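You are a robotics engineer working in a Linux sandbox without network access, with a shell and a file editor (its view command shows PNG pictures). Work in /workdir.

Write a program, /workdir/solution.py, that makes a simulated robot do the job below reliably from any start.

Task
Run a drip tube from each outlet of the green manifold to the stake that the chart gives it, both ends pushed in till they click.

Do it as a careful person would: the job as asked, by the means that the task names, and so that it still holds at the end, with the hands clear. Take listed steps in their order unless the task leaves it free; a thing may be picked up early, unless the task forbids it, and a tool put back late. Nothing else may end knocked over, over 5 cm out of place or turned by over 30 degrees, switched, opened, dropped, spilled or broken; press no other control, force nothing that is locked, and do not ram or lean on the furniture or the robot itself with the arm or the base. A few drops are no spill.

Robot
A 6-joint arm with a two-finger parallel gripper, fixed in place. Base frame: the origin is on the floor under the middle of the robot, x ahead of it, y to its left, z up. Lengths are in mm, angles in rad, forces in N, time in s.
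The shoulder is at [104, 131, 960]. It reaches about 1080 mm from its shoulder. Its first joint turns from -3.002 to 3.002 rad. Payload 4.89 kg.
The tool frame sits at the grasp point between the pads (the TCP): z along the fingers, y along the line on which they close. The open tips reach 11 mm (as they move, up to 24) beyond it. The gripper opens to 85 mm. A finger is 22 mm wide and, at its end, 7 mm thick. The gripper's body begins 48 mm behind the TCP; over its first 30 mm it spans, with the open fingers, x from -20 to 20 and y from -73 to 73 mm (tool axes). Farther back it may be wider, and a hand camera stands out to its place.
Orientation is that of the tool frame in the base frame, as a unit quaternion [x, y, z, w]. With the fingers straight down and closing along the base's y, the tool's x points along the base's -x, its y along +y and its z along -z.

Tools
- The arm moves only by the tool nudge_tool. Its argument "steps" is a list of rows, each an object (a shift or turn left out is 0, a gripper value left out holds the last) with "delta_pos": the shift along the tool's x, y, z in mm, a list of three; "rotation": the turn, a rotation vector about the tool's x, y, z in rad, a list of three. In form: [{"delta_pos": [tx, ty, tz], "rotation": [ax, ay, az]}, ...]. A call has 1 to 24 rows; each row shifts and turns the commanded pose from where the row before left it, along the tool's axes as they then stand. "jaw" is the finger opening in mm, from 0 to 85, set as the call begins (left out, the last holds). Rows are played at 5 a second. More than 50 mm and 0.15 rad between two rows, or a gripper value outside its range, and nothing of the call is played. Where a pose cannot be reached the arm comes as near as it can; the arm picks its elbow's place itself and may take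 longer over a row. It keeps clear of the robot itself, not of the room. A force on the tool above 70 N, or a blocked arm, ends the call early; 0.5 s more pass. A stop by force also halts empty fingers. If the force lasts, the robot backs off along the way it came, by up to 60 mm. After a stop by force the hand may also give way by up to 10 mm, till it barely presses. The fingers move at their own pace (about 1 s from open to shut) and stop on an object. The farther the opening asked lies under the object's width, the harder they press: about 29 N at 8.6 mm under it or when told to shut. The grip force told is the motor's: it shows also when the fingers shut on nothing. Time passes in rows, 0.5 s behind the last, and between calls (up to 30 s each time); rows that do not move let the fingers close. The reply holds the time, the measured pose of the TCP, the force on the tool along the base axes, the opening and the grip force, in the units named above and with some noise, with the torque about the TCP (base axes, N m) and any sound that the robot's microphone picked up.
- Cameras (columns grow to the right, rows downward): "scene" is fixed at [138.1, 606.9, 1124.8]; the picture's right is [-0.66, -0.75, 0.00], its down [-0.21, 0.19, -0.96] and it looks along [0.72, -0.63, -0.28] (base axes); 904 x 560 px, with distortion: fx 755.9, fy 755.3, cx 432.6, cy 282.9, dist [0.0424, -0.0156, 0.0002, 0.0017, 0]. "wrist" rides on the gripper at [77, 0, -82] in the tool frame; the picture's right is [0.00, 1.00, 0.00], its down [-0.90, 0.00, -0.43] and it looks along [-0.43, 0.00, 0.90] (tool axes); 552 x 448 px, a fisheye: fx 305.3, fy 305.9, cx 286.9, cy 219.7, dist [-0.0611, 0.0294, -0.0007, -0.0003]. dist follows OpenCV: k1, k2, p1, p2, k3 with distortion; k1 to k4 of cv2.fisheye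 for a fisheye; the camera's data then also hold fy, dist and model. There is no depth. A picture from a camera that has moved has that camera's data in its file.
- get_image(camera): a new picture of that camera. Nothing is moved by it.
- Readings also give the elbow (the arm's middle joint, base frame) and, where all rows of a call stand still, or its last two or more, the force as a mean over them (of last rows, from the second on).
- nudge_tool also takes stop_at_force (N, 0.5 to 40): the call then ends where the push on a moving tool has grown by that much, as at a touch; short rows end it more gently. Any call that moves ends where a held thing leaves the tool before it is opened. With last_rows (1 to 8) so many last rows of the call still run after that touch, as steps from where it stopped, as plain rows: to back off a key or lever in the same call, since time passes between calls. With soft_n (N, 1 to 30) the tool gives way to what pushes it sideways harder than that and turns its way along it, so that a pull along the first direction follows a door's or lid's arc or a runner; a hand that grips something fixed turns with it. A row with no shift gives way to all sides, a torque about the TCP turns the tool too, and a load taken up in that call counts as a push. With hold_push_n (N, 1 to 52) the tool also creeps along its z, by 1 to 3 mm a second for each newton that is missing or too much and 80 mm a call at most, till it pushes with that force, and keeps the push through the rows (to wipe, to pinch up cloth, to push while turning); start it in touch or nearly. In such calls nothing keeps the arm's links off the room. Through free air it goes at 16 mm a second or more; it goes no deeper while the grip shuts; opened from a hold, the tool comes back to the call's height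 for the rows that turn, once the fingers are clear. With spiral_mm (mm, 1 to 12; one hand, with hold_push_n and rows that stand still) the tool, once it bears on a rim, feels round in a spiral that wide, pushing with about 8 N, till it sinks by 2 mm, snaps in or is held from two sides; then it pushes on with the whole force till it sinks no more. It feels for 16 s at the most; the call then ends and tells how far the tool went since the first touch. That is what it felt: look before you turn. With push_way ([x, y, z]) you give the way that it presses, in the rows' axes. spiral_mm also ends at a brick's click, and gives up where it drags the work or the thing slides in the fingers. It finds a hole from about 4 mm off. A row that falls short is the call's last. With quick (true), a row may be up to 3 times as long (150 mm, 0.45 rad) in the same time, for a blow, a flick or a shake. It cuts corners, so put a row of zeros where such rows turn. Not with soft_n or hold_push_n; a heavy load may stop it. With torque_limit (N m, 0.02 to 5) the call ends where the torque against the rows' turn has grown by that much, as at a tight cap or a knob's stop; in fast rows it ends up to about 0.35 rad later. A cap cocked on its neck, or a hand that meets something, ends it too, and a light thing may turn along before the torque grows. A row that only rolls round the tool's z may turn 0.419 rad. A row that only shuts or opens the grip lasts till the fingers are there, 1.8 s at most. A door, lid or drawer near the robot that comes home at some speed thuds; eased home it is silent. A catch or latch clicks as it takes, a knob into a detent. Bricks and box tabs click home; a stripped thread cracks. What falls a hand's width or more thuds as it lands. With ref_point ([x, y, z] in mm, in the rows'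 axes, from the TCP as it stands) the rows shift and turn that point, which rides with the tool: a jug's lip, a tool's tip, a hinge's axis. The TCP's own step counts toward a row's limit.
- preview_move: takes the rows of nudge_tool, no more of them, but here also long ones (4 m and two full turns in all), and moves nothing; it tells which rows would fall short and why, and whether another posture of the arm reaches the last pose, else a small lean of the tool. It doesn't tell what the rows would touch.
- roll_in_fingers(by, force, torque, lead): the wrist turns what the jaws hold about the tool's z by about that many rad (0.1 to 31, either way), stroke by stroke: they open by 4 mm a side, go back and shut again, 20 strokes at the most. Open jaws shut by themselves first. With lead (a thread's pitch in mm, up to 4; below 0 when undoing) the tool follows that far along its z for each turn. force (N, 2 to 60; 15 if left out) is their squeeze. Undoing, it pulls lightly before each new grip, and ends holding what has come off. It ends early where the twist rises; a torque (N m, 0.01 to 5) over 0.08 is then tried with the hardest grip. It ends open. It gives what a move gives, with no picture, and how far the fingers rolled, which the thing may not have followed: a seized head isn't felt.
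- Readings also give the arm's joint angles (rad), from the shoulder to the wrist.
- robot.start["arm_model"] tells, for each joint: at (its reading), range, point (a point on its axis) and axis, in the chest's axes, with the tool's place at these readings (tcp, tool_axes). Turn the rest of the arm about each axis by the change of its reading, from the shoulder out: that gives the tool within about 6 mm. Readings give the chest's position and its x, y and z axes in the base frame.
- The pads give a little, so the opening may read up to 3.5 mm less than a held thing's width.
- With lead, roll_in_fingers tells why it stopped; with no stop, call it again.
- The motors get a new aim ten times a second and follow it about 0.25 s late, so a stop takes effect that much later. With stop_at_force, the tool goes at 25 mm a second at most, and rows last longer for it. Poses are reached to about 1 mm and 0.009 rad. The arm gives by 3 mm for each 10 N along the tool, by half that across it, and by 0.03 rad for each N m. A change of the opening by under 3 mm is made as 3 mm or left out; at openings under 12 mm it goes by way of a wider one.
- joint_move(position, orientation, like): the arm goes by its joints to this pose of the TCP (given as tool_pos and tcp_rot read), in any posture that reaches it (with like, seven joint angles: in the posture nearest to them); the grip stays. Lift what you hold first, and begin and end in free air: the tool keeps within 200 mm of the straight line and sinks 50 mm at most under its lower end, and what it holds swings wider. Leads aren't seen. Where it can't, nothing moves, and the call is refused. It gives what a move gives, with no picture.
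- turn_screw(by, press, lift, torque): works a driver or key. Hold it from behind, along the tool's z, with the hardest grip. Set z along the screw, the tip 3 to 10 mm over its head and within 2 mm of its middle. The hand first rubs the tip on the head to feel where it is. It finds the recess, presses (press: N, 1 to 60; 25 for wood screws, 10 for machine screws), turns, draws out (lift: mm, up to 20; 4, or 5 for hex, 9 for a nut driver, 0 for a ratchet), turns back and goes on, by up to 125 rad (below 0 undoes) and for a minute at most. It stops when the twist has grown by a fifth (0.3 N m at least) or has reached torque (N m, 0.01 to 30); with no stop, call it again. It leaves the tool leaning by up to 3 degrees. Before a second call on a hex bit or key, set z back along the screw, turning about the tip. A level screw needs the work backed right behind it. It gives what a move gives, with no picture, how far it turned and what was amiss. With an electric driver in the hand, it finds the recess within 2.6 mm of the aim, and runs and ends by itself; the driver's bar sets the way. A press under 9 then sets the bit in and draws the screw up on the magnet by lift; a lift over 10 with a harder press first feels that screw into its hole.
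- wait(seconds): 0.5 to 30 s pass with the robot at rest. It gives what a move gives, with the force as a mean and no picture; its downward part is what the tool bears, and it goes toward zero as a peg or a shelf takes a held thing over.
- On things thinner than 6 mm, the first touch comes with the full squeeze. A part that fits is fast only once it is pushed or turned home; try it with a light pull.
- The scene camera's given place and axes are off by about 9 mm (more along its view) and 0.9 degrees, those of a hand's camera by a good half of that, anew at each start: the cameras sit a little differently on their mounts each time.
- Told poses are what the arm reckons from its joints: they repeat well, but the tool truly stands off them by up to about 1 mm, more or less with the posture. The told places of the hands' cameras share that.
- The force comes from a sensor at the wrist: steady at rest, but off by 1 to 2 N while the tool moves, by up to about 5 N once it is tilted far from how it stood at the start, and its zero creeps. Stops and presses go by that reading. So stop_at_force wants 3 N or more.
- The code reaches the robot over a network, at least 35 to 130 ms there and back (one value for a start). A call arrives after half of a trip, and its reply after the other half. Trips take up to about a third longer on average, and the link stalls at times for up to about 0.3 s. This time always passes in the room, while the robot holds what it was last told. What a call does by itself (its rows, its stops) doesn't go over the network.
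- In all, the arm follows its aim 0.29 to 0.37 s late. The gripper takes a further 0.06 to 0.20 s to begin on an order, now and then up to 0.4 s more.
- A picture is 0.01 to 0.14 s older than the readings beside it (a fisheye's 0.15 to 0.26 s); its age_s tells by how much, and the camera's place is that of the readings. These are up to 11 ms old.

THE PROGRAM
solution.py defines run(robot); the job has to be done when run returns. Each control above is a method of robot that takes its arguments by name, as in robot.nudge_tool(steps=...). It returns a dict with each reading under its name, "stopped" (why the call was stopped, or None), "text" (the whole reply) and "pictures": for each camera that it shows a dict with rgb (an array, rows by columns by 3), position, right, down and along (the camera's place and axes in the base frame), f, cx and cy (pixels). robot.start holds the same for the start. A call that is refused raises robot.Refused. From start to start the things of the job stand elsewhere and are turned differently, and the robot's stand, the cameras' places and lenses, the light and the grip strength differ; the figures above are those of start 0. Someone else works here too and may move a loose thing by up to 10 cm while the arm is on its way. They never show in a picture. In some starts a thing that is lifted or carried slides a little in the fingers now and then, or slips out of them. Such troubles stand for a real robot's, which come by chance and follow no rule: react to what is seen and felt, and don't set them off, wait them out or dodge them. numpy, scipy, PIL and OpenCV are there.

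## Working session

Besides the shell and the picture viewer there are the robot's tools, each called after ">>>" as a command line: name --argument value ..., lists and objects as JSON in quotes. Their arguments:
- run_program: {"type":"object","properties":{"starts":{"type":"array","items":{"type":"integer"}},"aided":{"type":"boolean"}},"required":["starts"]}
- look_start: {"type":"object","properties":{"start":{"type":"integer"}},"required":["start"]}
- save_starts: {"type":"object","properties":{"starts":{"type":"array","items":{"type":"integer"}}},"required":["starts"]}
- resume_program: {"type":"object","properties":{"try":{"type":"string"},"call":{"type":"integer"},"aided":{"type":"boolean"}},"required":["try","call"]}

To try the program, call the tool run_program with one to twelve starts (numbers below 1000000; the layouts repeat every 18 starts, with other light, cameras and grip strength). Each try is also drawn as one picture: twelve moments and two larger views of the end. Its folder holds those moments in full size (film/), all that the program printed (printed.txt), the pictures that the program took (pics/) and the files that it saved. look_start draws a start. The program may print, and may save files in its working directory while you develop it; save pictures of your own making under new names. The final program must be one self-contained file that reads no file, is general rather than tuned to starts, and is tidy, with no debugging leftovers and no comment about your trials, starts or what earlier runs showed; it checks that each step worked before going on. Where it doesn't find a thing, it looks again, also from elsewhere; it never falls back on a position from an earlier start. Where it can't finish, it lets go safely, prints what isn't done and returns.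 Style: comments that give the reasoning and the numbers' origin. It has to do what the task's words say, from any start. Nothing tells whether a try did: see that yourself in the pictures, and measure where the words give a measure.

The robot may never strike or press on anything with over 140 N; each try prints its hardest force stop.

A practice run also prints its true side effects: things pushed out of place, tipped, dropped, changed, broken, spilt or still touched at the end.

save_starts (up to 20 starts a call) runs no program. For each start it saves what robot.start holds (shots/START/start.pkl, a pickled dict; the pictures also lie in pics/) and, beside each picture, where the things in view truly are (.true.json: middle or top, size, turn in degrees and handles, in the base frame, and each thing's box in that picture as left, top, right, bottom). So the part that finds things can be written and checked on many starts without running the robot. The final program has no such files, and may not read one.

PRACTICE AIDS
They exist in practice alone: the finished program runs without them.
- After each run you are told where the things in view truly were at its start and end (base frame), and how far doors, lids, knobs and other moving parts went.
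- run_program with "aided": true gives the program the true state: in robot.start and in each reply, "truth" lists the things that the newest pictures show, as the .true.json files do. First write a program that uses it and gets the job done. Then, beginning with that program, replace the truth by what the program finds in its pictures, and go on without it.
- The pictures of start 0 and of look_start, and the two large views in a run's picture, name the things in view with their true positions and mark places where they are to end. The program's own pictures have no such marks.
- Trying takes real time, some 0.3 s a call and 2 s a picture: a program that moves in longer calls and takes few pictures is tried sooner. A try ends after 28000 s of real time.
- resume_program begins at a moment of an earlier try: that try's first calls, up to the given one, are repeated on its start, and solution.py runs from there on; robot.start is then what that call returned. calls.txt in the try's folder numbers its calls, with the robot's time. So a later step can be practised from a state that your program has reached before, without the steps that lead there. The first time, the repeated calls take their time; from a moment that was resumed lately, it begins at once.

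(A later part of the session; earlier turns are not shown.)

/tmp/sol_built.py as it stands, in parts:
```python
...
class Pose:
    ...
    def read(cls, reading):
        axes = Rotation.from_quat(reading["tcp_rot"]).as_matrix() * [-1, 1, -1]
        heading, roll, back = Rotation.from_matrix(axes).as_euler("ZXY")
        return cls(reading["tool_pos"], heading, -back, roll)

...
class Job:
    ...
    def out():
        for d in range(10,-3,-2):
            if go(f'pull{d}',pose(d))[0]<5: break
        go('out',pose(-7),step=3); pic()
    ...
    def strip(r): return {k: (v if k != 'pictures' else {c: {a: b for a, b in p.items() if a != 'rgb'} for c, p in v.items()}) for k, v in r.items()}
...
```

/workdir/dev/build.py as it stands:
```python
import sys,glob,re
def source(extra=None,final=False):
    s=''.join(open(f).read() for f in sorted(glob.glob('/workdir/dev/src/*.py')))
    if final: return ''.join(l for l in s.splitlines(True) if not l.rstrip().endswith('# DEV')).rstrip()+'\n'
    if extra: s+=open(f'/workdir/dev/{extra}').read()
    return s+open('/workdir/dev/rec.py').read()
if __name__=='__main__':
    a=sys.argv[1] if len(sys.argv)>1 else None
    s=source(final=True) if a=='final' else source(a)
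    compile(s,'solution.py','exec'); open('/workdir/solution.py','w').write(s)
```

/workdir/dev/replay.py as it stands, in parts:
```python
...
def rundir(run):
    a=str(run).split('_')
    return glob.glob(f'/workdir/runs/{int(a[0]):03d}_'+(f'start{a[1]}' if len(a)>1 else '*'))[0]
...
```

```bash
cd /workdir; cat dev/src/40_connector.py dev/src/50_bench.py; cat dev/rec.py
```

```text
# ---------------------------------------------------------------------------- connectors

class BenchView(View):
    """A picture of the bench with two layers: `grey`, about 1 on connectors, and `dark`,
    about 1 on tubes. Both are 0 on the wood, whose colour is taken at the given points."""

    def __init__(self, picture, mount, bench_points, clear):
        super().__init__(picture, mount)
        colours = self.sample(bench_points).reshape(-1, 3)
        wood = np.median(colours[colours[:, 0] > 1.1 * colours[:, 2] + 10], 0)
        red, _, blue = np.moveaxis(self.rgb.astype(np.float32), -1, 0)
        # Blue in excess of the wood's share stays 0 in shadows; grey has some 0.4 of the wood's red.
        self.grey = (blue - red * wood[2] / wood[0]) / (0.4 * wood[0])
        self.dark = np.clip((0.6 - self.rgb.max(2) / wood[0]) / 0.3, 0, 1).astype(np.float32)
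        self.clear = clear

    def sees(self, points):
        """Whether points are in the picture, beside the hand, and near enough to show a tube."""
        return (self.sample(points, self.clear) > 0.99) & (norm(points - self.position) < 540)


def beside_hand(view, pose):
    """A layer for all pictures of the hand camera: 0 where the hand hides the room, else 1."""
    rays = view.rays(grid(*map(np.arange, view.rgb.shape[:2]))[..., ::-1]) @ pose.axes
    eye = (view.position - pose.position) @ pose.axes
    hit = eye + rays * (FINGER_HALF - eye[0]) / np.minimum(rays[..., :1], -1e-3)
    span = np.interp(FINGER_END + 3 - hit[..., 2], HAND[:, 0], 1.1 * HAND[:, 3], left=-1)
    in_circle = rays @ (view.axes[:, 2] @ pose.axes) > np.cos(54 * DEG)
    return ((np.abs(hit[..., 1]) > span) & in_circle).astype(np.float32)


class Connector:
    """The middle of a connector's body, and the heading and rise of its barb."""

    def __init__(self, position, heading, pitch=0.0, match=0.0):
        self.position, self.heading, self.pitch, self.match = np.array(position, float), heading, pitch, match
        self.axis = np.cos(pitch) * ahead(heading) + np.sin(pitch) * UP

    @classmethod
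    def seated(cls, port):
        return cls(port.point(-BODY_HALF), port.heading)

    def laid_on(self, top):
        return Connector([*self.position[:2], top + BODY_RADIUS], self.heading, 0.0, self.match)

    def point(self, along):
        return self.position + np.multiply.outer(along, self.axis)

    def distance(self, points):
        """Roughly how far points are from its surface."""
        along = np.clip((points - self.position) @ self.axis, COLLAR_END, BARB_TIP)
        return norm(points - self.point(along)) - np.where(np.abs(along) < BODY_HALF, BODY_RADIUS, COLLAR_RADIUS)

    def outline(self, eye, rays):
        """How far inside the connector's silhouette each ray passes (below 0: outside)."""
        side = np.cross(rays, self.axis)
        sine, cosine = norm(side), rays @ self.axis
        offset = self.position - eye
        aside = np.abs(side @ offset) / sine
        along = (cosine * (rays @ offset) - offset @ self.axis) / sine ** 2
        parts = []
        for back, front, radius in ((COLLAR_END, 0, COLLAR_RADIUS), (-BODY_HALF, BODY_HALF, BODY_RADIUS),
                                    (0, BARB_TIP, BARB_RADIUS)):
            bulge = np.abs(cosine) * np.sqrt(np.maximum(radius ** 2 - aside ** 2, 0))
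            parts.append(np.minimum(radius - aside, np.minimum(along - back, front - along) * sine + bulge))
        return np.max(parts, 0)


def fit_connector(views, guess, lying):
    """Fit the silhouette to the views' grey layers. `lying` holds height and pitch at the
    guess. The result's `match` is the mean correlation."""
    patches = []
    for view in views:
        middle = view.project(guess.position)
        size = 34 * view.focal[0] / norm(guess.position - view.position)
        columns, rows = (np.arange(max(0, int(m - size)), min(limit, int(m + size)))
                         for m, limit in zip(middle, view.grey.shape[::-1]))
        if not view.sees(guess.position[None])[0]:
            continue
        rays = view.rays(np.stack(np.meshgrid(columns, rows), -1))
        near = guess.outline(view.position, rays) > -6
        patches.append((view.position, rays[near], view.grey[np.ix_(rows, columns)][near], 34 / size))
    if not patches:
        return Connector(guess.position, guess.heading, guess.pitch)

    def placed(x):
        x = np.r_[x, 0, 0]
        return Connector(guess.position + x[[0, 1, 3]], guess.heading + x[2] / 20, guess.pitch + x[4] / 20)

    def errors(x, blur):
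        misses = []
        for eye, rays, grey, pixel in patches:
            model = np.tanh(placed(x).outline(eye, rays) / max(blur, 1.2 * pixel))
            model, grey = model - model.mean(), grey - grey.mean()
            misses.append(model / (norm(model) + 1e-6) - grey / (norm(grey) + 1e-6))
        return misses

    x = np.zeros(3 if lying else 5)
    for blur in (3.0, 0.0):
        x = least_squares(lambda x: np.concatenate(errors(x, blur)), x, method="lm", ftol=1e-4, max_nfev=120).x
    connector = placed(x)
    connector.match = np.mean([1 - miss @ miss / 2 for miss in errors(x, 0.0)])
    return connector


def spot_connectors(views, points, possible):
    """Connectors that the first view shows over a grid of points (1 mm apart, at the height of
    a lying one's axis). The other views tell at which of the `possible` heights they are."""
    view = views[0]
    grey = view.sample(points, view.grey)
    blob = (cv2.GaussianBlur(grey, (0, 0), 3.5) - cv2.GaussianBlur(grey, (0, 0), 12)) * view.sees(points)
    found = []
    for peak in np.argwhere((blob > 0.2) & (blob == cv2.dilate(blob, disc(5)))):
        centre = points[tuple(peak)]
        others = sorted((v for v in views[1:] if v.sees(centre[None])[0]), key=lambda v: norm(v.position - centre))[:2]
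        if not others:
            continue
        heights = np.arange(-170, 110, 2.0)
        ray = centre + np.outer(heights, view.position - centre) / (view.position - centre)[2]
        agreement = np.min([ndimage.uniform_filter1d(v.sample(ray, v.grey), 7) for v in others], 0)
        centre = ray[np.argmax(np.minimum(agreement, 0.7) * possible(ray) - np.abs(heights) / 600)]
        spokes = centre + np.array([np.outer(np.arange(-18, 19), ahead(h * DEG)) for h in range(0, 180, 10)])
        heading = 10 * DEG * np.minimum(view.sample(spokes, view.grey), 0.6).sum(1).argmax()
        fits = [fit_connector([view], Connector(centre, h), True) for h in (heading, heading + np.pi)]
        # The barb is thinner than the collar, and the tube leaves from the collar.
        best = max(fits, key=lambda c: c.match + 0.08 * view.sample(c.point(COLLAR_END - np.arange(2, 10)), view.dark).mean())
        if best.match > 0.55:
            found.append(fit_connector([view] + others, best, False))
    return found



# ---------------------------------------------------------------------------- the bench

class Bench:
    """The bench and what stands on it. Its own coordinates run toward the manifold, to the
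    left and up, from the point under the middle of the outlets."""

    def __init__(self, outlets):
        self.outlets, self.stakes = outlets, []
        self.middle = np.mean([outlet.position for outlet in outlets], 0)
        self.heading = outlets[0].heading
        self.top = self.middle[2] - OUTLET_HEIGHT
        self.edge = None

    def place(self, local):
        return [*self.middle[:2], self.top] + np.asarray(local, float) @ frame(self.heading)

    def local(self, points):
        return (points - self.place([0, 0, 0])) @ frame(self.heading).T

    def side(self, port):
        return 1 if self.local(port.position)[1] > 0 else -1

    def planter(self, side):
        return [stake for stake in self.stakes if self.side(stake) == side]

    def find_edge(self, views):
        """The front edge: the line along the manifold across which the colour changes throughout."""
        depths = np.arange(-450, -180)
        changes = 0
        for view in views:
            points = self.place(grid(depths, self.local(view.position)[1] + np.arange(-150, 150, 5), 0))
            colours, seen = view.sample(points), view.sees(points)
            changes += np.percentile(norm(colours[4:] - colours[:-4]) * seen[4:] * seen[:-4], 30, axis=1)
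        self.edge = depths[2 + changes.argmax()]

    def room(self, points):
        """Distance of points from the manifold, planters, stakes, plants and seated connectors.
        Each is a box, given from a port as (inward, left, up) and measured in pictures."""
        manifold = Port(self.middle, self.heading)
        boxes = [(manifold, (0, -115, -60), (60, 115, 14)), (manifold, (9, -115, -60), (200, 115, 47))]
        for stake in self.stakes:
            boxes += [(stake, (-20, -42, -120), (90, 42, -26)), (stake, (0, -14, -30), (26, 14, 14)),
                      (stake, (20, -36, -30), (80, 36, 14))]
        boxes += [(port, (-32, -7, -7), (0, 7, 7)) for port in self.outlets + self.stakes if port.plugged]
        distances = []
        for port, low, high in boxes:
            local = (points - port.position) @ frame(port.heading).T
            distances.append(np.maximum(low - local, local - high).max(-1))
        return np.min(distances, 0)

    def hand_room(self, pose):
        """The hand's least distance from those things. Only its fingertips may touch the bench."""
        heights = np.arange(0, HAND[-1, 0], 5)
        front, rear, span = (np.interp(heights, HAND[:, 0], column) for column in HAND.T[1:])
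        across, along = grid(np.linspace(0, 1, 7), np.linspace(-1, 1, 11)).reshape(-1, 2).T[..., None]
        hand = np.stack(np.broadcast_arrays(front + across * (rear - front), along * span, FINGER_END - heights), -1)
        upper = self.local(pose.point(hand[:, heights > 30]))
        return min(self.room(pose.point(hand)).min(), np.maximum(self.edge - upper[..., 0], upper[..., 2]).min())


class Snapshot:
    """The loose connectors and the tubes, as some views of the bench show them."""

    def __init__(self, bench, views):
        self.bench, self.views = bench, views
        found = []
        for view in views:
            middle = int(bench.local(view.position)[1])
            points = bench.place(grid(range(-520, 70), range(middle - 280, middle + 280), BODY_RADIUS))
            found += spot_connectors([view] + [other for other in views if other is not view], points, self.possible)
        self.loose = []
        for connector in sorted(found, key=lambda c: -c.match):
            # Markings and the floor match up to 0.72, but not at the height of the bench, where
            # connectors that touch each other match as badly.
            height, room = connector.position[2] - bench.top, bench.room(connector.position)
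            if (connector.match > (0.55 if 2 < height < 20 and room > 5 else 0.75) and height < 130 and room > -3
                    and self.has_tube(connector) and all(norm(connector.position - c.position) > 9 for c in self.loose)):
                self.loose.append(connector.laid_on(bench.top) if 2 < height < 10.5 else connector)

    def possible(self, points):
        """Whether a connector can be there: on the bench, propped up, or hanging over the edge."""
        depth, _, height = self.bench.local(points).T
        return ((height > BODY_RADIUS - 1) | (depth < self.bench.edge)) & (height < 130) & (self.bench.room(points) > 2)

    def darkness(self, points):
        """The views' dark layers at an array of points, masked where a view doesn't see them."""
        return np.ma.masked_array([view.sample(points, view.dark) for view in self.views],
                                  [~view.sees(points) for view in self.views])

    def has_tube(self, connector):
        """Whether something dark lies across the line behind the collar; unseen counts as dark."""
        behind = connector.point(COLLAR_END - np.arange(4, 12))[:, None] + np.outer(range(-3, 4), left(connector.heading))
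        return self.darkness(behind).mean(0).filled(1).max(1).mean() > 0.4

    def shows(self, stakes):
        """Whether the stakes' tops show their colours where they should be."""
        tops = np.array([stake.point(STAKE_HALF, 0, STAKE_HALF) for stake in stakes])
        gaps = [norm(tint(colour) - stake.tint) for view in self.views
                for stake, colour, seen in zip(stakes, view.sample(tops), view.sees(tops)) if seen]
        print("shows", np.round(gaps, 2)) if np.mean(np.less(gaps, 0.35)) < 0.9 else 0  # DEV
        return sum(gap < 0.35 for gap in gaps) >= 0.6 * len(gaps)

    def taken(self, points, besides=None):
        """Whether a tube (dark in every view) or a connector is at each point."""
        taken = self.darkness(points).min(0).filled(0) > 0.5
        for other in self.loose:
            if besides is None or norm(other.position - besides.position) > 6:
                taken |= other.distance(points) < 0
        return taken

    def crowding(self, connector):
        """The area, in mm2, of other things where the fingers come down beside a connector, or
        over it: a tube that passes there would be caught between the fingers."""
        local = grid(np.arange(-17, 10, 2), np.arange(-21, 22, 2), np.arange(-4, 80, 3))
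        own = (np.abs(local[..., 1]) < 8) & (local[..., 2] < 12)
        return 4 * (self.taken(connector.position + local @ frame(connector.heading), connector) & ~own).any(-1).sum()

    def trace(self, connector, candidates):
        """How badly each candidate fits as the far end of a connector's tube.

        A beam of paths grows from the collar, paying for each step off the dark and for each
        bend. Where tubes run side by side it splits, and the tube's length decides."""
        stride = 8.0
        bends = grid((-40, -22, -10, 0, 10, 22, 40), (-11, 0, 11)).reshape(-1, 2) * DEG
        points, costs = connector.point(COLLAR_END)[None], np.zeros(1)
        angles = np.array([[connector.heading + np.pi, -connector.pitch]])
        misfits = np.full(len(candidates), np.inf)
        for length in np.arange(stride, 1.1 * TUBE_LENGTH, stride):
            angles = angles[:, None] + bends
            heading, pitch = np.moveaxis(angles, -1, 0)
            ways = np.stack([np.cos(pitch) * np.cos(heading), np.cos(pitch) * np.sin(heading), np.sin(pitch)], -1)
            points = points[:, None] + stride * ways
            local = self.bench.local(points)
            landed = (local[..., 2] < TUBE_RADIUS) & (local[..., 0] > self.bench.edge)
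            points[landed, 2], angles[landed, 1] = self.bench.top + TUBE_RADIUS, 0
            costs = costs[:, None] + 1 - self.darkness(points).mean(0).filled(0.6) + 1.2 * norm(bends) ** 2
            order = np.argsort(costs, None)[:6000]
            points, angles, ways, costs = (a.reshape(-1, *a.shape[2:])[order] for a in (points, angles, ways, costs))
            cells = np.round(np.c_[points, angles] / [3, 3, 5, 0.25, 0.3]) @ 1000.0 ** np.arange(5)
            kept = np.sort(np.unique(cells, return_index=True)[1])[:700]
            points, angles, ways, costs = points[kept], angles[kept], ways[kept], costs[kept]
            if length > 0.88 * TUBE_LENGTH:
                arrivals = [np.min(costs + (norm(points - c.point(COLLAR_END)) / 7) ** 2 + 2 * norm(ways - c.axis) ** 2)
                            for c in candidates]
                misfits = np.minimum(misfits, np.add(arrivals, ((length - TUBE_LENGTH) / 18) ** 2))
        return misfits

    def pair(self, connectors, doubts=0):
        """Each connector's far end, or None. True pairs have misfits under 5. `doubts` are
        added to those of the first connector."""
        misfits = np.array([self.trace(connector, connectors) for connector in connectors])
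        misfits = np.minimum(misfits, misfits.T)
        misfits[0] += doubts
        misfits[:, 0] += doubts
        np.fill_diagonal(misfits, 20)
        return {connectors[i]: connectors[j] if i != j else None for i, j in zip(*linear_sum_assignment(misfits))}


# ---- development wrapper
robot_job = []
_run = run
def run(robot):
    import pickle, builtins, traceback
    if getattr(robot, '__dict__', {}).get('replay'): return _run(robot)
    log = []; out = open('out.txt', 'w'); now=[0,0]
    def strip(r): return {k: (v if k != 'pictures' else {c: {a: b for a, b in p.items() if a != 'rgb'} for c, p in v.items()}) for k, v in r.items()}
    class R:
        start = robot.start; Refused = robot.Refused
        def __getattr__(s, name):
            def f(**k):
                r = getattr(robot, name)(**k); log.append((name, k, strip(r)))
                now[0]=r.get('time',now[0]); now[1]+=name=='get_image' and k['camera']=='wrist'
                return r
            return f
    def p(*a, **k): builtins.print(f'[c{len(log)} p{now[1]} {now[0]:.0f}s]', *a, file=out, flush=True)
    globals()['print'] = p
    np.set_printoptions(precision=2, suppress=True, linewidth=200, legacy='1.25')
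    try: _run(R())
    except Exception: out.write(traceback.format_exc()); builtins.print('EXCEPTION')
    finally:
        pickle.dump((strip(robot.start), log), open('log.pkl', 'wb')); out.close()
```

```bash
cd /workdir; for s in 2 11; do echo == $s; grep -v "^\S* \S* \S* map\|  log\|adjust\|landing" runs/017_start$s/out.txt | cut -c1-130 | sed -n 28,62p; done
```

```text
== 2
[c220 p64 519s] inspect [-205.39  408.99    7.94] -1.5 0.89 [ 0.49 -0.43  1.44]
[c227 p65 531s] take True 12.9 [ 0.89 -0.    0.89] tilt 4 roll 0 collar -19.75
[c231 p66 541s] planter [1.5-0.7j 0.9-0.4j] 0.4
[c233 p67 544s] before the stake of line 1 0.25 [-0.02  0.08  0.  ]
[c251 p68 600s] pushed the stake of line 1 snap 12.8 slid 1.5
[c264 p73 618s] A [-154. -338.    6.] [-247.  108.    6.] 123 0 False unpaired 0
[c268 p75 638s] inspect [-153.58 -338.28    7.11] -0.9 0.93 [ 0.3  -0.02  0.61]
[c275 p76 650s] take True 12.9 [-0.51  0.    0.87] tilt 4 roll 0 collar -20.0
[c279 p76 679s] lift True 12.9 [-0.6 -0.3 -1.7] None
[c284 p77 694s] before outlet 2 0.0 [ 0.04 -0.11  0.  ]
[c296 p78 708s] pushed outlet 2 snap 12.3 slid 0.25
[c309 p83 727s] B (array([-205.,  325.,    6.]), 65, 0) [  1.66  13.99 210.9 ]
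[c313 p85 748s] inspect [-205.05  324.9     7.79] -5.1 0.9 [ 0.2  -0.04  1.29]
[c320 p86 759s] take False 12.9 [0.4  0.   0.21] tilt 4 roll 0 collar -21.5
[c324 p87 768s] planter [0.4-0.2j] 0.0
[c326 p88 772s] before the stake of line 2 0.25 [-0.26  0.07  0.  ]
[c342 p89 822s] pushed the stake of line 2  21.2 slid -0.25
[c351 p90 845s] pushed the stake of line 2  30.8 slid -0.5
[c359 p91 867s] pushed the stake of line 2  39.5 slid -0.75
[c360 p91 870s] Trying again at outlet 2: the connector did not click.
[c360 p91 870s] put down [-189.    384.11    6.5 ]
[c375 p96 897s] shows [0.99 1.62 0.81 0.32 0.35 0.51 1.63]
[c375 p96 897s] PLANTER MOVED
[c391 p104 932s] planter [-76.8+41.5j] 0.0
[c391 p104 932s] The tube has come out of the stake of line 1.
[c391 p104 932s] The tube has come out of the stake of line 4.
[c391 p104 932s] B None [19.12 20.91 21.92]
[c401 p109 953s] B None [19.99 22.47 22.66]
[c401 p109 953s] Trying again at outlet 4: the tube's loose end is not in sight.
[c411 p114 992s] shows [0.01 0.03 0.04 0.02 0.93 0.03 0.02 1.67]
[c411 p114 992s] B None [ 19.34  22.6  123.09]
[c421 p119 1022s] B None [ 19.95  23.51 121.39]
[c421 p119 1022s] Trying again at outlet 4: the tube's loose end is not in sight.
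[c431 p124 1063s] shows [0.01 0.04 0.04 0.03 0.94 0.04 0.03 1.65]
[c431 p124 1063s] B None [18.96 20.31 21.24]
== 11
[c219 p61 534s] planter [-0.2-0.1j  0. +0.2j -0.6-0.1j] -0.3
[c221 p62 538s] before the stake of line 4 -0.75 [0.57 0.31 0.  ]
[c234 p62 556s] Trying again at outlet 4: the barb missed the hole.
[c234 p62 556s] put down [-233.    312.08    6.5 ]
[c249 p67 583s] B (array([-233.,  313.,    6.]), 90, 0) [ 1.92 32.31 40.88]
[c253 p69 604s] inspect [-233.18  312.94    7.47] -2.3 0.93 [0.14 0.07 0.97]
[c260 p70 616s] take False 12.8 [-0.37  0.    0.18] tilt 4 roll 0 collar -20.0
[c265 p71 626s] planter [12.7-1.2j  7.8-1.j  17.5-1.j ] 3.8
[c267 p72 629s] before the stake of line 4 -0.75 [1.13 0.19 0.  ]
[c280 p72 648s] Trying again at outlet 4: the barb missed the hole.
[c280 p72 648s] put down [-188.    312.08    6.5 ]
[c295 p77 675s] B (array([-189.,  312.,    6.]), 83, 0) [  1.78  29.82 106.79]
[c299 p79 694s] inspect [-188.81  312.33    7.16] -1.3 0.94 [ 0.54 -0.08  0.66]
[c306 p80 706s] take True 12.8 [ 0.96 -0.    0.74] tilt 4 roll 0 collar -19.5
[c310 p81 715s] planter [13.7-0.j   8.6-0.2j 18.7+0.4j] 4.0
[c312 p82 719s] before the stake of line 4 -0.5 [0.57 0.04 0.  ]
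[c325 p82 737s] Trying again at outlet 4: the barb missed the hole.
[c325 p82 737s] put down [-233.    312.08    6.5 ]
[c340 p87 763s] B (array([-234.,  312.,    6.]), 90, 0) [ 1.78 36.45 43.44]
[c344 p89 784s] inspect [-233.69  312.4     7.14] -0.8 0.93 [ 0.24 -0.05  0.64]
[c351 p90 795s] take True 12.8 [0.71 0.   0.88] tilt 4 roll 0 collar -19.75
[c356 p91 806s] planter [13.6+0.6j  8.5-0.j  18.4+1.3j] 3.9
[c358 p92 809s] before the stake of line 4 -0.5 [0.44 0.29 0.  ]
[c371 p92 828s] Trying again at outlet 4: the barb missed the hole.
[c371 p92 828s] put down [-188.    312.08    6.5 ]
[c386 p97 854s] B (array([-190.,  313.,    6.]), 83, 0) [  1.77  26.38 107.41]
[c390 p99 874s] inspect [-189.54  313.07    6.63] -1.8 0.94 [ 0.56 -0.29  0.13]
[c397 p100 887s] take False 12.8 [ 0.23 -0.    0.06] tilt 4 roll 0 collar -19.5
[c401 p101 896s] planter [12.2+1.8j  7.5+1.j  16.7+2.9j] 3.7
[c403 p102 899s] before the stake of line 4 -0.75 [ 0.86 -0.1   0.  ]
[c416 p102 918s] Trying again at outlet 4: the barb missed the hole.
[c416 p102 918s] put down [-233.    312.08    6.5 ]
[c431 p107 944s] B (array([-233.,  313.,    6.]), 90, 0) [ 1.81 37.73 40.71]
[c435 p109 965s] inspect [-232.75  312.13    7.68] -0.8 0.93 [ 0.43 -0.37  1.18]
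[c442 p110 977s] take True 12.8 [ 0.42 -0.    0.62] tilt 4 roll 0 collar -19.5
```

```bash
cd /workdir; cat dev/mont.py; ls runs/017_start2 runs/017_start2/film; grep "  log" runs/017_start2/out.txt | sed -n 4,8p | cut -c1-1200; python3 dev/mont.py 17_2 wrist 2 1.4 87:91
```

```text
import sys,glob,cv2,numpy as np
# mont.py run_dir kind cols scale [indices...]
run,kind,cols,scale=sys.argv[1],sys.argv[2],int(sys.argv[3]),float(sys.argv[4])
from replay import rundir
run=rundir(run)
fs=sorted(glob.glob(f'{run}/pics/*_{kind}.png'),key=lambda f:int(f.split('/')[-1].split('_')[0]))
allf=list(fs)
if len(sys.argv)>5: fs=eval('fs['+sys.argv[5]+']') if ':' in sys.argv[5] else [fs[int(i)] for i in sys.argv[5:]]
ims=[]
for f in fs:
    ix=allf.index(f)
    im=cv2.imread(f)
    if kind=='wrist': im=im[::-1,::-1]
    im=cv2.resize(im,None,fx=scale,fy=scale,interpolation=cv2.INTER_AREA)
    cv2.putText(im,'p%d'%ix,(3,im.shape[0]-5),0,.5,(0,255,255),1); ims.append(im)
while len(ims)%cols: ims.append(ims[0]*0)
cv2.imwrite(f'/tmp/{kind}.png',np.vstack([np.hstack(ims[i:i+cols]) for i in range(0,len(ims),cols)]))
runs/017_start2:
calls.txt
film
film.png
log.pkl
out.txt
pics
printed.txt
solution.py

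runs/017_start2/film:
00_0s.png
01_54s.png
02_133s.png
03_257s.png
04_434s.png
05_673s.png
06_942s.png
07_1184s.png
08_1462s.png
09_1957s.png
10_2459s.png
11_2972s.png
[c248 p67 596s]   log [(3.0, 0, 2.5, -0.1, 0.3, 2.3, 0.7, -1.3), (5.0, 0, 3.1, -0.1, 0.1, 6.1, 0.4, -2.7), (5.5, 2, 5.3, -0.0, 0.1, 0.4, 1.8, -0.9), (7.5, 2, 6.5, -0.1, 0.3, 2.4, 2.1, -0.7), (9.5, 2, 7.6, 0.3, 0.2, 9.2, 3.2, -1.9), (10.0, 2, 8.2, 0.3, 0.3, 6.6, 3.2, -1.1), (10.5, 2, 8.6, 0.1, 0.1, 8.3, 2.7, -2.1), (11.0, 2, 9.7, 0.2, 0.1, 6.8, 3.7, -0.4), (11.5, 2, 10.1, 0.1, 0.1, 6.6, 3.8, -1.1), (12.0, 2, 10.3, 0.1, 0.1, 6.3, 3.9, -0.8), (12.5, 2, 11.2, 0.3, 0.2, 5.1, 4.2, -0.5), (13.5, 2, 11.9, 0.2, 0.3, 6.6, 4.4, -0.2), (14.0, 2, 12.8, 0.3, 0.2, 5.2, 4.1, -0.9), (15.5, 0, 12.7, 0.3, 0.0, 9.4, 4.8, -1.4)]
[c293 p77 705s]   log [(3.0, 0, 2.6, 0.1, -1.3, 2.4, 1.3, 2.5), (5.0, 0, 4.3, -0.1, -1.3, 4.8, 1.4, 3.0), (7.0, 0, 5.9, -0.1, -1.2, 4.7, 1.4, 3.1), (9.0, 0, 7.2, 0.0, -1.1, 8.0, 1.4, 2.9), (11.0, 0, 8.1, 0.3, -1.4, 10.3, 1.7, 2.8), (13.0, 0, 10.4, 0.0, -1.2, 9.3, 2.1, 2.3), (15.0, 0, 12.3, -0.0, -1.1, 9.7, 3.1, 2.6), (16.5, 0, 12.3, 0.1, -1.2, 13.5, 2.7, 0.3)]
[c339 p88 818s]   log [(3.0, 0, 2.1, -0.2, -0.4, 3.3, -0.1, 1.3), (5.0, 0, 2.6, 0.0, -0.5, 7.3, 0.5, 0.7), (5.5, 2, 4.8, 0.4, -0.7, 2.9, 0.6, 1.7), (7.5, 2, 6.4, 0.7, -0.7, 3.6, -0.8, 0.9), (9.5, 2, 8.4, 1.5, -0.6, 4.5, -2.1, 0.9), (10.5, 2, 9.3, 1.8, -0.8, 3.5, -2.4, 0.9), (12.5, 2, 11.3, 2.2, -0.7, 6.4, -2.0, 0.8), (13.0, 2, 11.9, 2.1, -0.6, 3.3, -2.7, 1.1), (15.0, 2, 14.6, 2.0, -0.5, 3.6, -2.9, 2.1), (17.0, 2, 17.0, 1.5, -0.4, 2.1, -0.0, 0.8), (19.0, 2, 19.1, 1.5, -0.5, 3.6, -1.8, 1.0), (21.0, 2, 21.2, 1.4, -0.6, 3.8, -1.8, 1.6)]
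[c348 p89 842s]   log [(23.2, 0, 22.4, 1.7, -0.9, 5.7, -2.0, 1.7), (24.2, 0, 22.6, 1.7, -0.9, 6.4, -2.3, 1.6), (24.7, 2, 24.8, 1.8, -0.5, 3.0, -0.8, 1.8), (26.7, 2, 26.8, 1.4, -0.7, 3.0, -1.4, 2.1), (28.7, 2, 29.0, 1.5, -0.5, 2.6, -0.5, 1.8), (30.7, 2, 30.8, 1.5, -0.5, 1.4, -1.7, 2.2)]
[c356 p90 863s]   log [(32.8, 0, 31.4, 1.7, -0.5, 6.3, -0.8, 1.6), (33.3, 2, 33.2, 1.5, -0.5, 3.6, -1.3, 1.8), (35.3, 2, 35.5, 1.5, -0.4, 1.2, -1.1, 2.1), (37.3, 2, 37.2, 1.9, -0.5, 3.2, -2.0, 2.3), (39.3, 2, 39.5, 1.6, -0.5, 2.9, -0.8, 2.4)]
```

View /tmp/wrist.png

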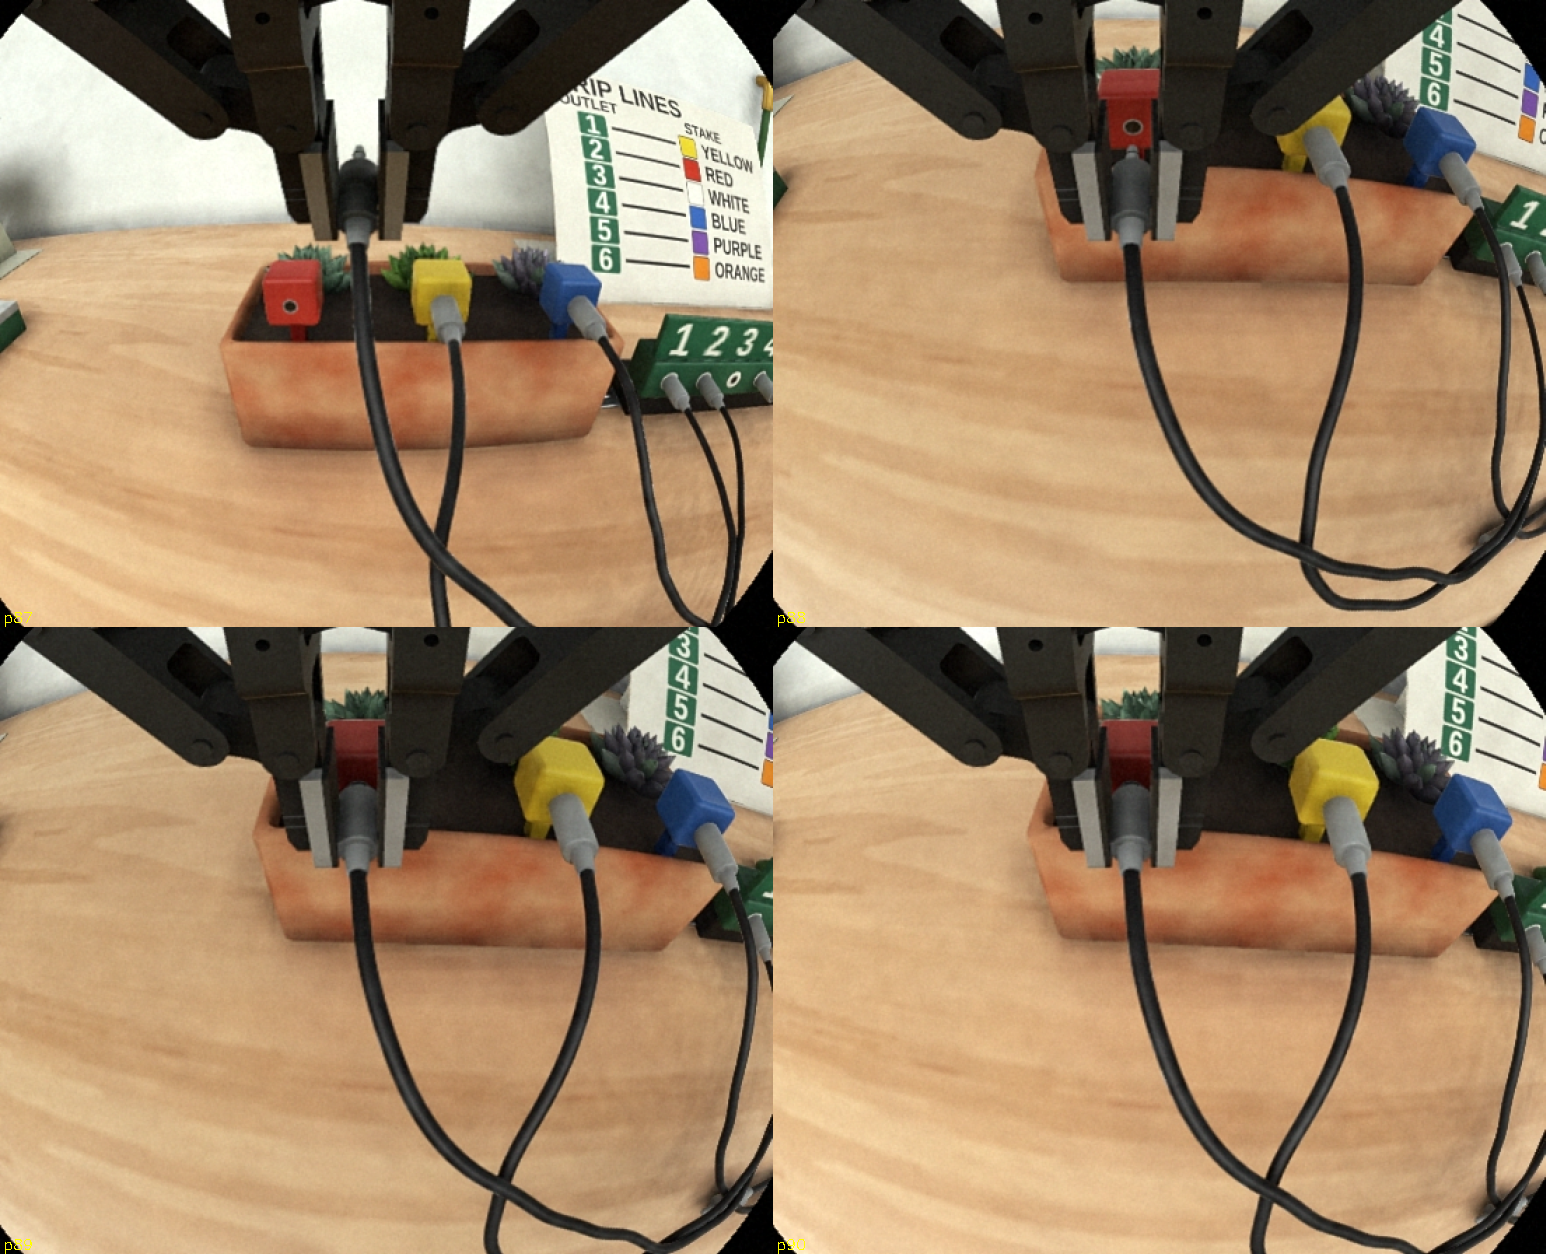

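```bash
cd /workdir; python3 - <<'E'
import cv2,glob,numpy as np,json
a=cv2.imread('start0/pics/000_scene.png'); print(a.shape)
fs=sorted(glob.glob('runs/017_start2/pics/*_scene.png')); print(fs[:3])
a=cv2.imread(fs[0])
cv2.imwrite('/tmp/a.png',cv2.resize(a[200:460,150:700],None,fx=2.8,fy=2.8,interpolation=cv2.INTER_CUBIC))
print(open(glob.glob('shots/2/pics/*scene*.true.json')[0]).read()[:3500])
E
```

```text
(560, 904, 3)
['runs/017_start2/pics/000_scene.png', 'runs/017_start2/pics/077_scene.png', 'runs/017_start2/pics/119_scene.png']
{"time_s": 0.0, "things": [{"name": "drip tube", "centre": [643.0, -141.0, 735.0], "corners": [[674.0, -351.0, 737.0], [623.0, 68.0, 738.0], [623.0, 68.0, 738.0], [674.0, -351.0, 737.0]], "top_z": 738.0, "box": [444, 322, 495, 431]}, {"name": "tube connector", "centre": [624.0, 87.0, 737.0], "size": [13.0, 13.0, 42.0], "yaw": -172.0, "tilt": 88, "foot_top_z": [729.0, 745.0], "box": [429, 429, 448, 451]}, {"name": "tube connector", "centre": [675.0, -370.0, 737.0], "size": [13.0, 13.0, 42.0], "yaw": 2.0, "tilt": 90, "foot_top_z": [729.0, 745.0], "box": [491, 314, 501, 325]}, {"name": "drip tube", "centre": [631.0, -57.0, 734.0], "corners": [[623.0, -265.0, 737.0], [582.0, 145.0, 737.0], [582.0, 145.0, 737.0], [623.0, -265.0, 737.0]], "top_z": 737.0, "box": [444, 341, 515, 470]}, {"name": "tube connector", "centre": [574.0, 162.0, 737.0], "size": [13.0, 13.0, 42.0], "yaw": -170.0, "tilt": 90, "foot_top_z": [730.0, 744.0], "box": [456, 469, 473, 497]}, {"name": "tube connector", "centre": [619.0, -283.0, 737.0], "size": [13.0, 13.0, 42.0], "yaw": 147.0, "tilt": 90, "foot_top_z": [730.0, 744.0], "box": [511, 333, 526, 345]}, {"name": "drip tube", "centre": [729.0, -147.0, 735.0], "corners": [[739.0, -356.0, 737.0], [674.0, 55.0, 738.0], [674.0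, 55.0, 738.0], [739.0, -356.0, 737.0]], "top_z": 739.0, "box": [394, 317, 455, 418]}, {"name": "tube connector", "centre": [668.0, 73.0, 737.0], "size": [13.0, 13.0, 42.0], "yaw": -141.0, "tilt": 87, "foot_top_z": [729.0, 746.0], "box": [395, 417, 408, 439]}, {"name": "tube connector", "centre": [738.0, -374.0, 737.0], "size": [13.0, 13.0, 42.0], "yaw": -4.0, "tilt": 90, "foot_top_z": [730.0, 744.0], "box": [452, 309, 464, 321]}, {"name": "drip tube", "centre": [715.0, 21.0, 734.0], "corners": [[710.0, -191.0, 737.0], [721.0, 233.0, 737.0], [721.0, 233.0, 737.0], [710.0, -191.0, 737.0]], "top_z": 737.0, "box": [281, 349, 442, 493]}, {"name": "tube connector", "centre": [721.0, 252.0, 737.0], "size": [13.0, 13.0, 42.0], "yaw": 35.0, "tilt": 90, "foot_top_z": [730.0, 744.0], "box": [252, 489, 283, 517]}, {"name": "tube connector", "centre": [710.0, -210.0, 737.0], "size": [13.0, 13.0, 42.0], "yaw": 82.0, "tilt": 90, "foot_top_z": [730.0, 744.0], "box": [438, 340, 451, 353]}, {"name": "drip tube", "centre": [741.0, -35.0, 736.0], "corners": [[754.0, -243.0, 738.0], [766.0, 174.0, 737.0], [766.0, 174.0, 737.0], [754.0, -243.0, 738.0]], "top_z": 740.0, "box": [270, 335, 425, 456]}, {"name": "tube connector", "centre": [768.0, 193.0, 737.0], "size": [13.0, 13.0, 42.0], "yaw": 172.0, "tilt": 90, "foot_top_z": [729.0, 745.0], "box": [239, 452, 272, 475]}, {"name": "tube connector", "centre": [761.0, -261.0, 737.0], "size": [13.0, 13.0, 42.0], "yaw": 13.0, "tilt": 89, "foot_top_z": [729.0, 745.0], "box": [418, 327, 427, 338]}, {"name": "drip tube", "centre": [761.0, 50.0, 735.0], "corners": [[806.0, -154.0, 737.0], [768.0, 257.0, 737.0], [768.0, 257.0, 737.0], [806.0, -154.0, 737.0]], "top_z": 738.0, "box": [217, 349, 368, 499]}]}
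```

View /tmp/a.png

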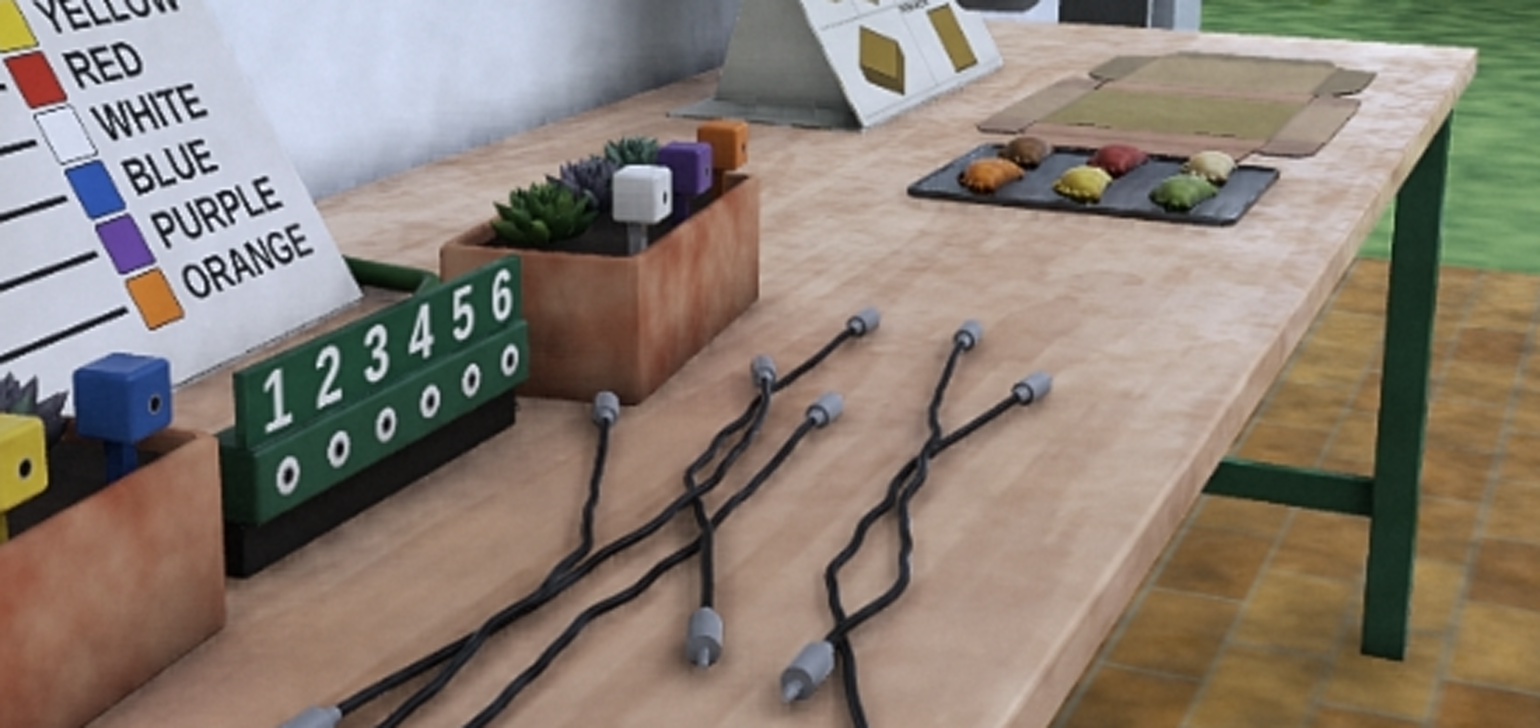

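```bash
cd /workdir; cat > dev/plog.py <<'E'
import sys,re
from replay import rundir
for r in sys.argv[1:]:
    name=None; n=0
    for l in open(rundir(r)+'/out.txt'):
        if 'before' in l: name=l.split('] ')[0]+'] '+' '.join(l.split('] ')[1].split()[1:6])
        if '  log' in l:
            L=eval(l.split('log',1)[1])
            print(r,name[:40],' '.join(f"{e[2]:.0f}:{e[5]:.0f}{'t' if e[1] else ''}" for e in L)); n+=1
            if n>15: break
        if 'pushed' in l or 'Trying' in l and n<16: print('      ',l.split('] ',1)[1].strip()[:70])
E
cd dev; python3 plog.py 17_11 | head -22; python3 plog.py 17_0 | head -8; python3 plog.py 17_7 17_17 17_4 | grep -v "snap"
```

```text
       Trying again at outlet 4: the fingers did not close on the connector a
17_11 [c89 p34 202s] outlet 4 0.0 [ 0.03 2:2 4:4 6:4 7:7 8:11 11:6 12:8
       pushed outlet 4 snap 12.2 slid -0.25
17_11 [c130 p45 279s] the stake of line 4 2:3 3:8 3:8t 4:6t 4:7t 7:-1t 7:5t 8:8t 8:8t 8:7t 9:9t 9:9t 9:9t 10:10t 10:10t 11:10t
       pushed the stake of line 4  10.6 slid -1.25
17_11 [c130 p45 279s] the stake of line 4 9:10 10:8t 10:9t 11:10t 11:10t 11:11t 12:10t 12:12t 13:10t 13:11t 14:12t 14:10t 15:10t 15:9t 17:6t
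       pushed the stake of line 4  17.0 slid 1.0
17_11 [c130 p45 279s] the stake of line 4 16:7 17:6t 17:8t 18:9t 18:10t 21:-0t 23:-0t 25:1t 27:1t
       pushed the stake of line 4  27.3 slid -1.25
       Trying again at outlet 4: the connector did not click.
17_11 [c221 p62 538s] the stake of line 4 2:2 4:3 7:3 8:3 11:3 13:2 15:3 17:3 19:3 20:3
       Trying again at outlet 4: the barb missed the hole.
17_11 [c267 p72 629s] the stake of line 4 3:2 5:3 6:3 9:3 11:3 12:3 14:4 17:3 18:3 21:2
       Trying again at outlet 4: the barb missed the hole.
17_11 [c312 p82 719s] the stake of line 4 2:1 4:3 6:3 9:2 10:2 13:2 15:3 17:3 19:2 21:2
       Trying again at outlet 4: the barb missed the hole.
17_11 [c358 p92 809s] the stake of line 4 2:0 5:3 6:3 8:3 11:4 13:4 16:3 16:4 19:3 20:2
       Trying again at outlet 4: the barb missed the hole.
17_11 [c403 p102 899s] the stake of line 4 3:1 4:4 7:3 9:4 10:3 13:3 14:3 17:3 19:3 22:3
       Trying again at outlet 4: the barb missed the hole.
17_11 [c448 p112 989s] the stake of line 4 1:2 4:3 6:3 9:3 10:4 12:3 15:3 16:3 19:3 20:3
       Trying again at outlet 4: the barb missed the hole.
17_0 [c65 p26 148s] outlet 4 -0.75 [0.65 0.04 2:2 4:3 6:4 7:7 8:10 10:11 12:11 13:14
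       pushed outlet 4 snap 13.0 slid -0.5
17_0 [c108 p37 226s] the stake of line 4 2:1 5:4 6:5 6:5 6:10 8:2t 10:5t 11:3t 13:4t 14:4t 16:5t 16:4t 18:2t 20:2t 23:-0t
       pushed the stake of line 4  22.7 slid 2.5
17_0 [c108 p37 226s] the stake of line 4 20:4 22:4 22:4 24:4 24:4 26:4 26:4 28:4 28:5 30:4
       Trying again at outlet 4: the barb missed the hole.
17_0 [c175 p48 368s] the stake of line 4 2:0 5:2 7:2 8:4 10:4 12:4 14:4 15:4 16:4 17:4 19:4 20:4
       pushed the stake of line 4  20.1 slid 0.0
17_7 [c65 p26 156s] outlet 4 -0.25 [0.13 0.2 2:2 4:6 5:8 6:11 6:19 6:22 6:24 8:21t 9:22t 9:22t 10:22t 11:23t 12:22t 12:27
17_7 [c113 p37 254s] the stake of line 4 2:1 4:5 5:4 6:6 7:8 8:7t 10:-1t 12:-1t 12:4
       Trying again at outlet 1: the connector sits badly in the fingers.
17_7 [c186 p55 437s] outlet 1 -0.75 [ 0.14 2:1 3:4 6:4 6:7 7:10 8:14 12:9 12:14
17_7 [c228 p66 519s] the stake of line 1 2:3 2:6 6:0t 6:5t 7:7t 6:7t 7:9t 7:9t 7:11t 8:11t 8:11t 8:11t 9:11t 9:12t 9:13t 11:8t
       pushed the stake of line 1  11.4 slid 0.5
17_7 [c228 p66 519s] the stake of line 1 12:5 11:9 13:5t 13:10
       Trying again at outlet 2: the connector sits badly in the fingers.
17_7 [c315 p85 744s] outlet 2 -0.75 [ 0.06 2:3 3:8 5:9 5:12 6:17 7:22 8:20t 11:17t 11:18
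17_7 [c359 p96 830s] the stake of line 2 3:2 4:5 5:4 6:7 8:3t 11:-0t 11:4
17_7 [c403 p106 940s] outlet 3 -0.25 [0.25 0. 3:1 4:4 6:4 7:6 8:11 9:14 12:10 13:13
17_7 [c445 p117 1017s] the stake of line 3 2:1 4:5 4:6 6:5 6:6 8:3t 9:5t 11:3t 13:3t 13:8
17_7 [c492 p127 1137s] outlet 5 0.0 [-0.47 0. 2:3 3:7 4:11 6:11 7:15 7:21 8:23 10:18t 12:16t 12:22
17_7 [c536 p138 1220s] the stake of line 5 3:1 4:4 5:6 6:4 7:7 9:5t 10:3t 12:2t 12:5
       Trying again at outlet 6: the fingers did not close on the connector a
       Trying again at outlet 6: the fingers did not close on the connector a
17_7 [c630 p164 1429s] outlet 6 -0.75 [0.06 0 2:4 3:8 4:12 4:14 6:14 7:20 7:24 8:22t 11:17t 11:19
17_7 [c674 p175 1510s] the stake of line 6 2:2 4:4 5:6 6:3 7:6 8:6t 11:0t 12:0t 12:6
17_17 [c65 p26 154s] outlet 4 -1.25 [ 0.47 2:2 4:6 6:7 7:10 7:14 10:12 12:11 12:17
17_17 [c107 p37 235s] the stake of line 4 2:2 4:5 4:6 6:2t 7:4t 8:6t 8:7t 10:0t 12:2t 12:8
17_17 [c154 p47 369s] outlet 1 0.5 [ 0.09 2:1 4:3 7:4 8:6 8:10 12:7 13:7
17_17 [c195 p58 446s] the stake of line 1 2:3 3:6 3:7 6:3t 7:7t 7:6t 8:7t 8:8t 9:5t 11:5t 12:2t 12:8
17_17 [c244 p68 584s] outlet 2 0.25 [ 0.1 3:2 4:4 7:4 7:6 8:11 9:13 13:8 13:14
17_17 [c287 p79 665s] the stake of line 2 2:3 4:7 6:1t 7:4t 8:6t 9:4t 11:3t 11:8
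17_17 [c332 p89 786s] outlet 3 0.75 [ 0.18 3:-0 4:3 5:5 7:5 8:9 10:13 12:7 14:10
17_17 [c374 p100 863s] the stake of line 3 3:2 3:6 4:8 6:1t 7:4t 8:8t 8:7t 8:7t 9:9t 9:9t 10:9t 11:6t 12:5t 12:9
17_17 [c425 p110 1007s] outlet 5 0.25 [ 0.16 3:1 4:4 6:4 7:5 8:9 9:12 13:7 13:11
17_17 [c467 p121 1082s] the stake of line 5 2:1 4:3 5:6 6:5 7:6 8:3t 10:3t 13:2t 13:7
17_17 [c513 p131 1196s] outlet 6 -1.25 [ 0.31 3:3 4:5 6:6 7:10 8:13 8:16 12:12 12:14
17_17 [c555 p142 1270s] the stake of line 6 2:2 4:5 4:5 6:4 6:5 7:8 8:6t 8:8t 9:7t 12:-1t 12:3
17_4 [c65 p26 156s] outlet 4 -0.5 [0.56 0.03 2:3 4:5 6:6 7:9 10:6 12:7 12:9
17_4 [c106 p37 236s] the stake of line 4 2:2 4:5 5:4 6:5 7:7 8:5t 8:7t 10:-0t 12:-0t 12:5
17_4 [c153 p47 359s] outlet 1 0.0 [ 0.58 2:3 4:3 6:4 7:6 8:10 12:6 13:8
17_4 [c194 p58 438s] the stake of line 1 2:1 4:4 6:5 7:6 8:3t 9:6t 11:2t 11:6
17_4 [c239 p68 553s] outlet 2 -0.25 [0.03 0.1 2:3 3:6 5:6 6:10 7:16 8:19 12:11 12:18
17_4 [c281 p79 633s] the stake of line 2 2:2 4:3 6:3 7:6 8:7 10:-1t 13:-1t 13:4
17_4 [c326 p89 744s] outlet 3 -0.25 [0.31 0.1 2:1 4:5 6:5 6:7 7:12 11:16 12:9
17_4 [c367 p100 819s] the stake of line 3 2:1 5:4 6:3 7:6 8:7 9:5t 11:-0t 12:-0t 12:4
17_4 [c413 p110 934s] outlet 5 -0.25 [0.42 0. 2:2 4:4 6:4 7:6 8:10 11:7 12:8
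17_4 [c455 p121 1010s] the stake of line 5 3:3 4:4 4:6 6:3 7:7 8:6t 11:-1t 12:2t 12:6
       Trying again at outlet 6: there is no room for the hand at the connect
       Trying again at outlet 6: the connector is no longer where it was seen
       Trying again at outlet 6: there is no room for the hand at the connect
       Trying again at outlet 6: the connector is no longer where it was seen
       Trying again at outlet 6: the connector is no longer where it was seen
       Trying again at outlet 6: there is no room for the hand at the connect
       Trying again at outlet 6: there is no room for the hand at the connect
       Trying again at outlet 6: there is no room for the hand at the connect
       Trying again at outlet 6: there is no room for the hand at the connect
       Trying again at outlet 6: there is no room for the hand at the connect
       Trying again at outlet 6: there is no room for the hand at the connect
       Trying again at outlet 6: there is no room for the hand at the connect
       Trying again at outlet 6: the connector is no longer where it was seen
       Trying again at outlet 6: there is no room for the hand at the connect
       Trying again at outlet 6: there is no room for the hand at the connect
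       Trying again at outlet 6: the connector is no longer where it was seen
       Trying again at outlet 6: the connector is no longer where it was seen
       Trying again at outlet 6: the connector is no longer where it was seen
       Trying again at outlet 6: the connector is no longer where it was seen
       Trying again at outlet 6: there is no room for the hand at the connect
       Trying again at outlet 6: there is no room for the hand at the connect
       Trying again at outlet 6: there is no room for the hand at the connect
       Trying again at outlet 6: there is no room for the hand at the connect
       Trying again at outlet 6: there is no room for the hand at the connect
       Trying again at outlet 6: the connector is no longer where it was seen
       Trying again at outlet 6: the connector is no longer where it was seen
```

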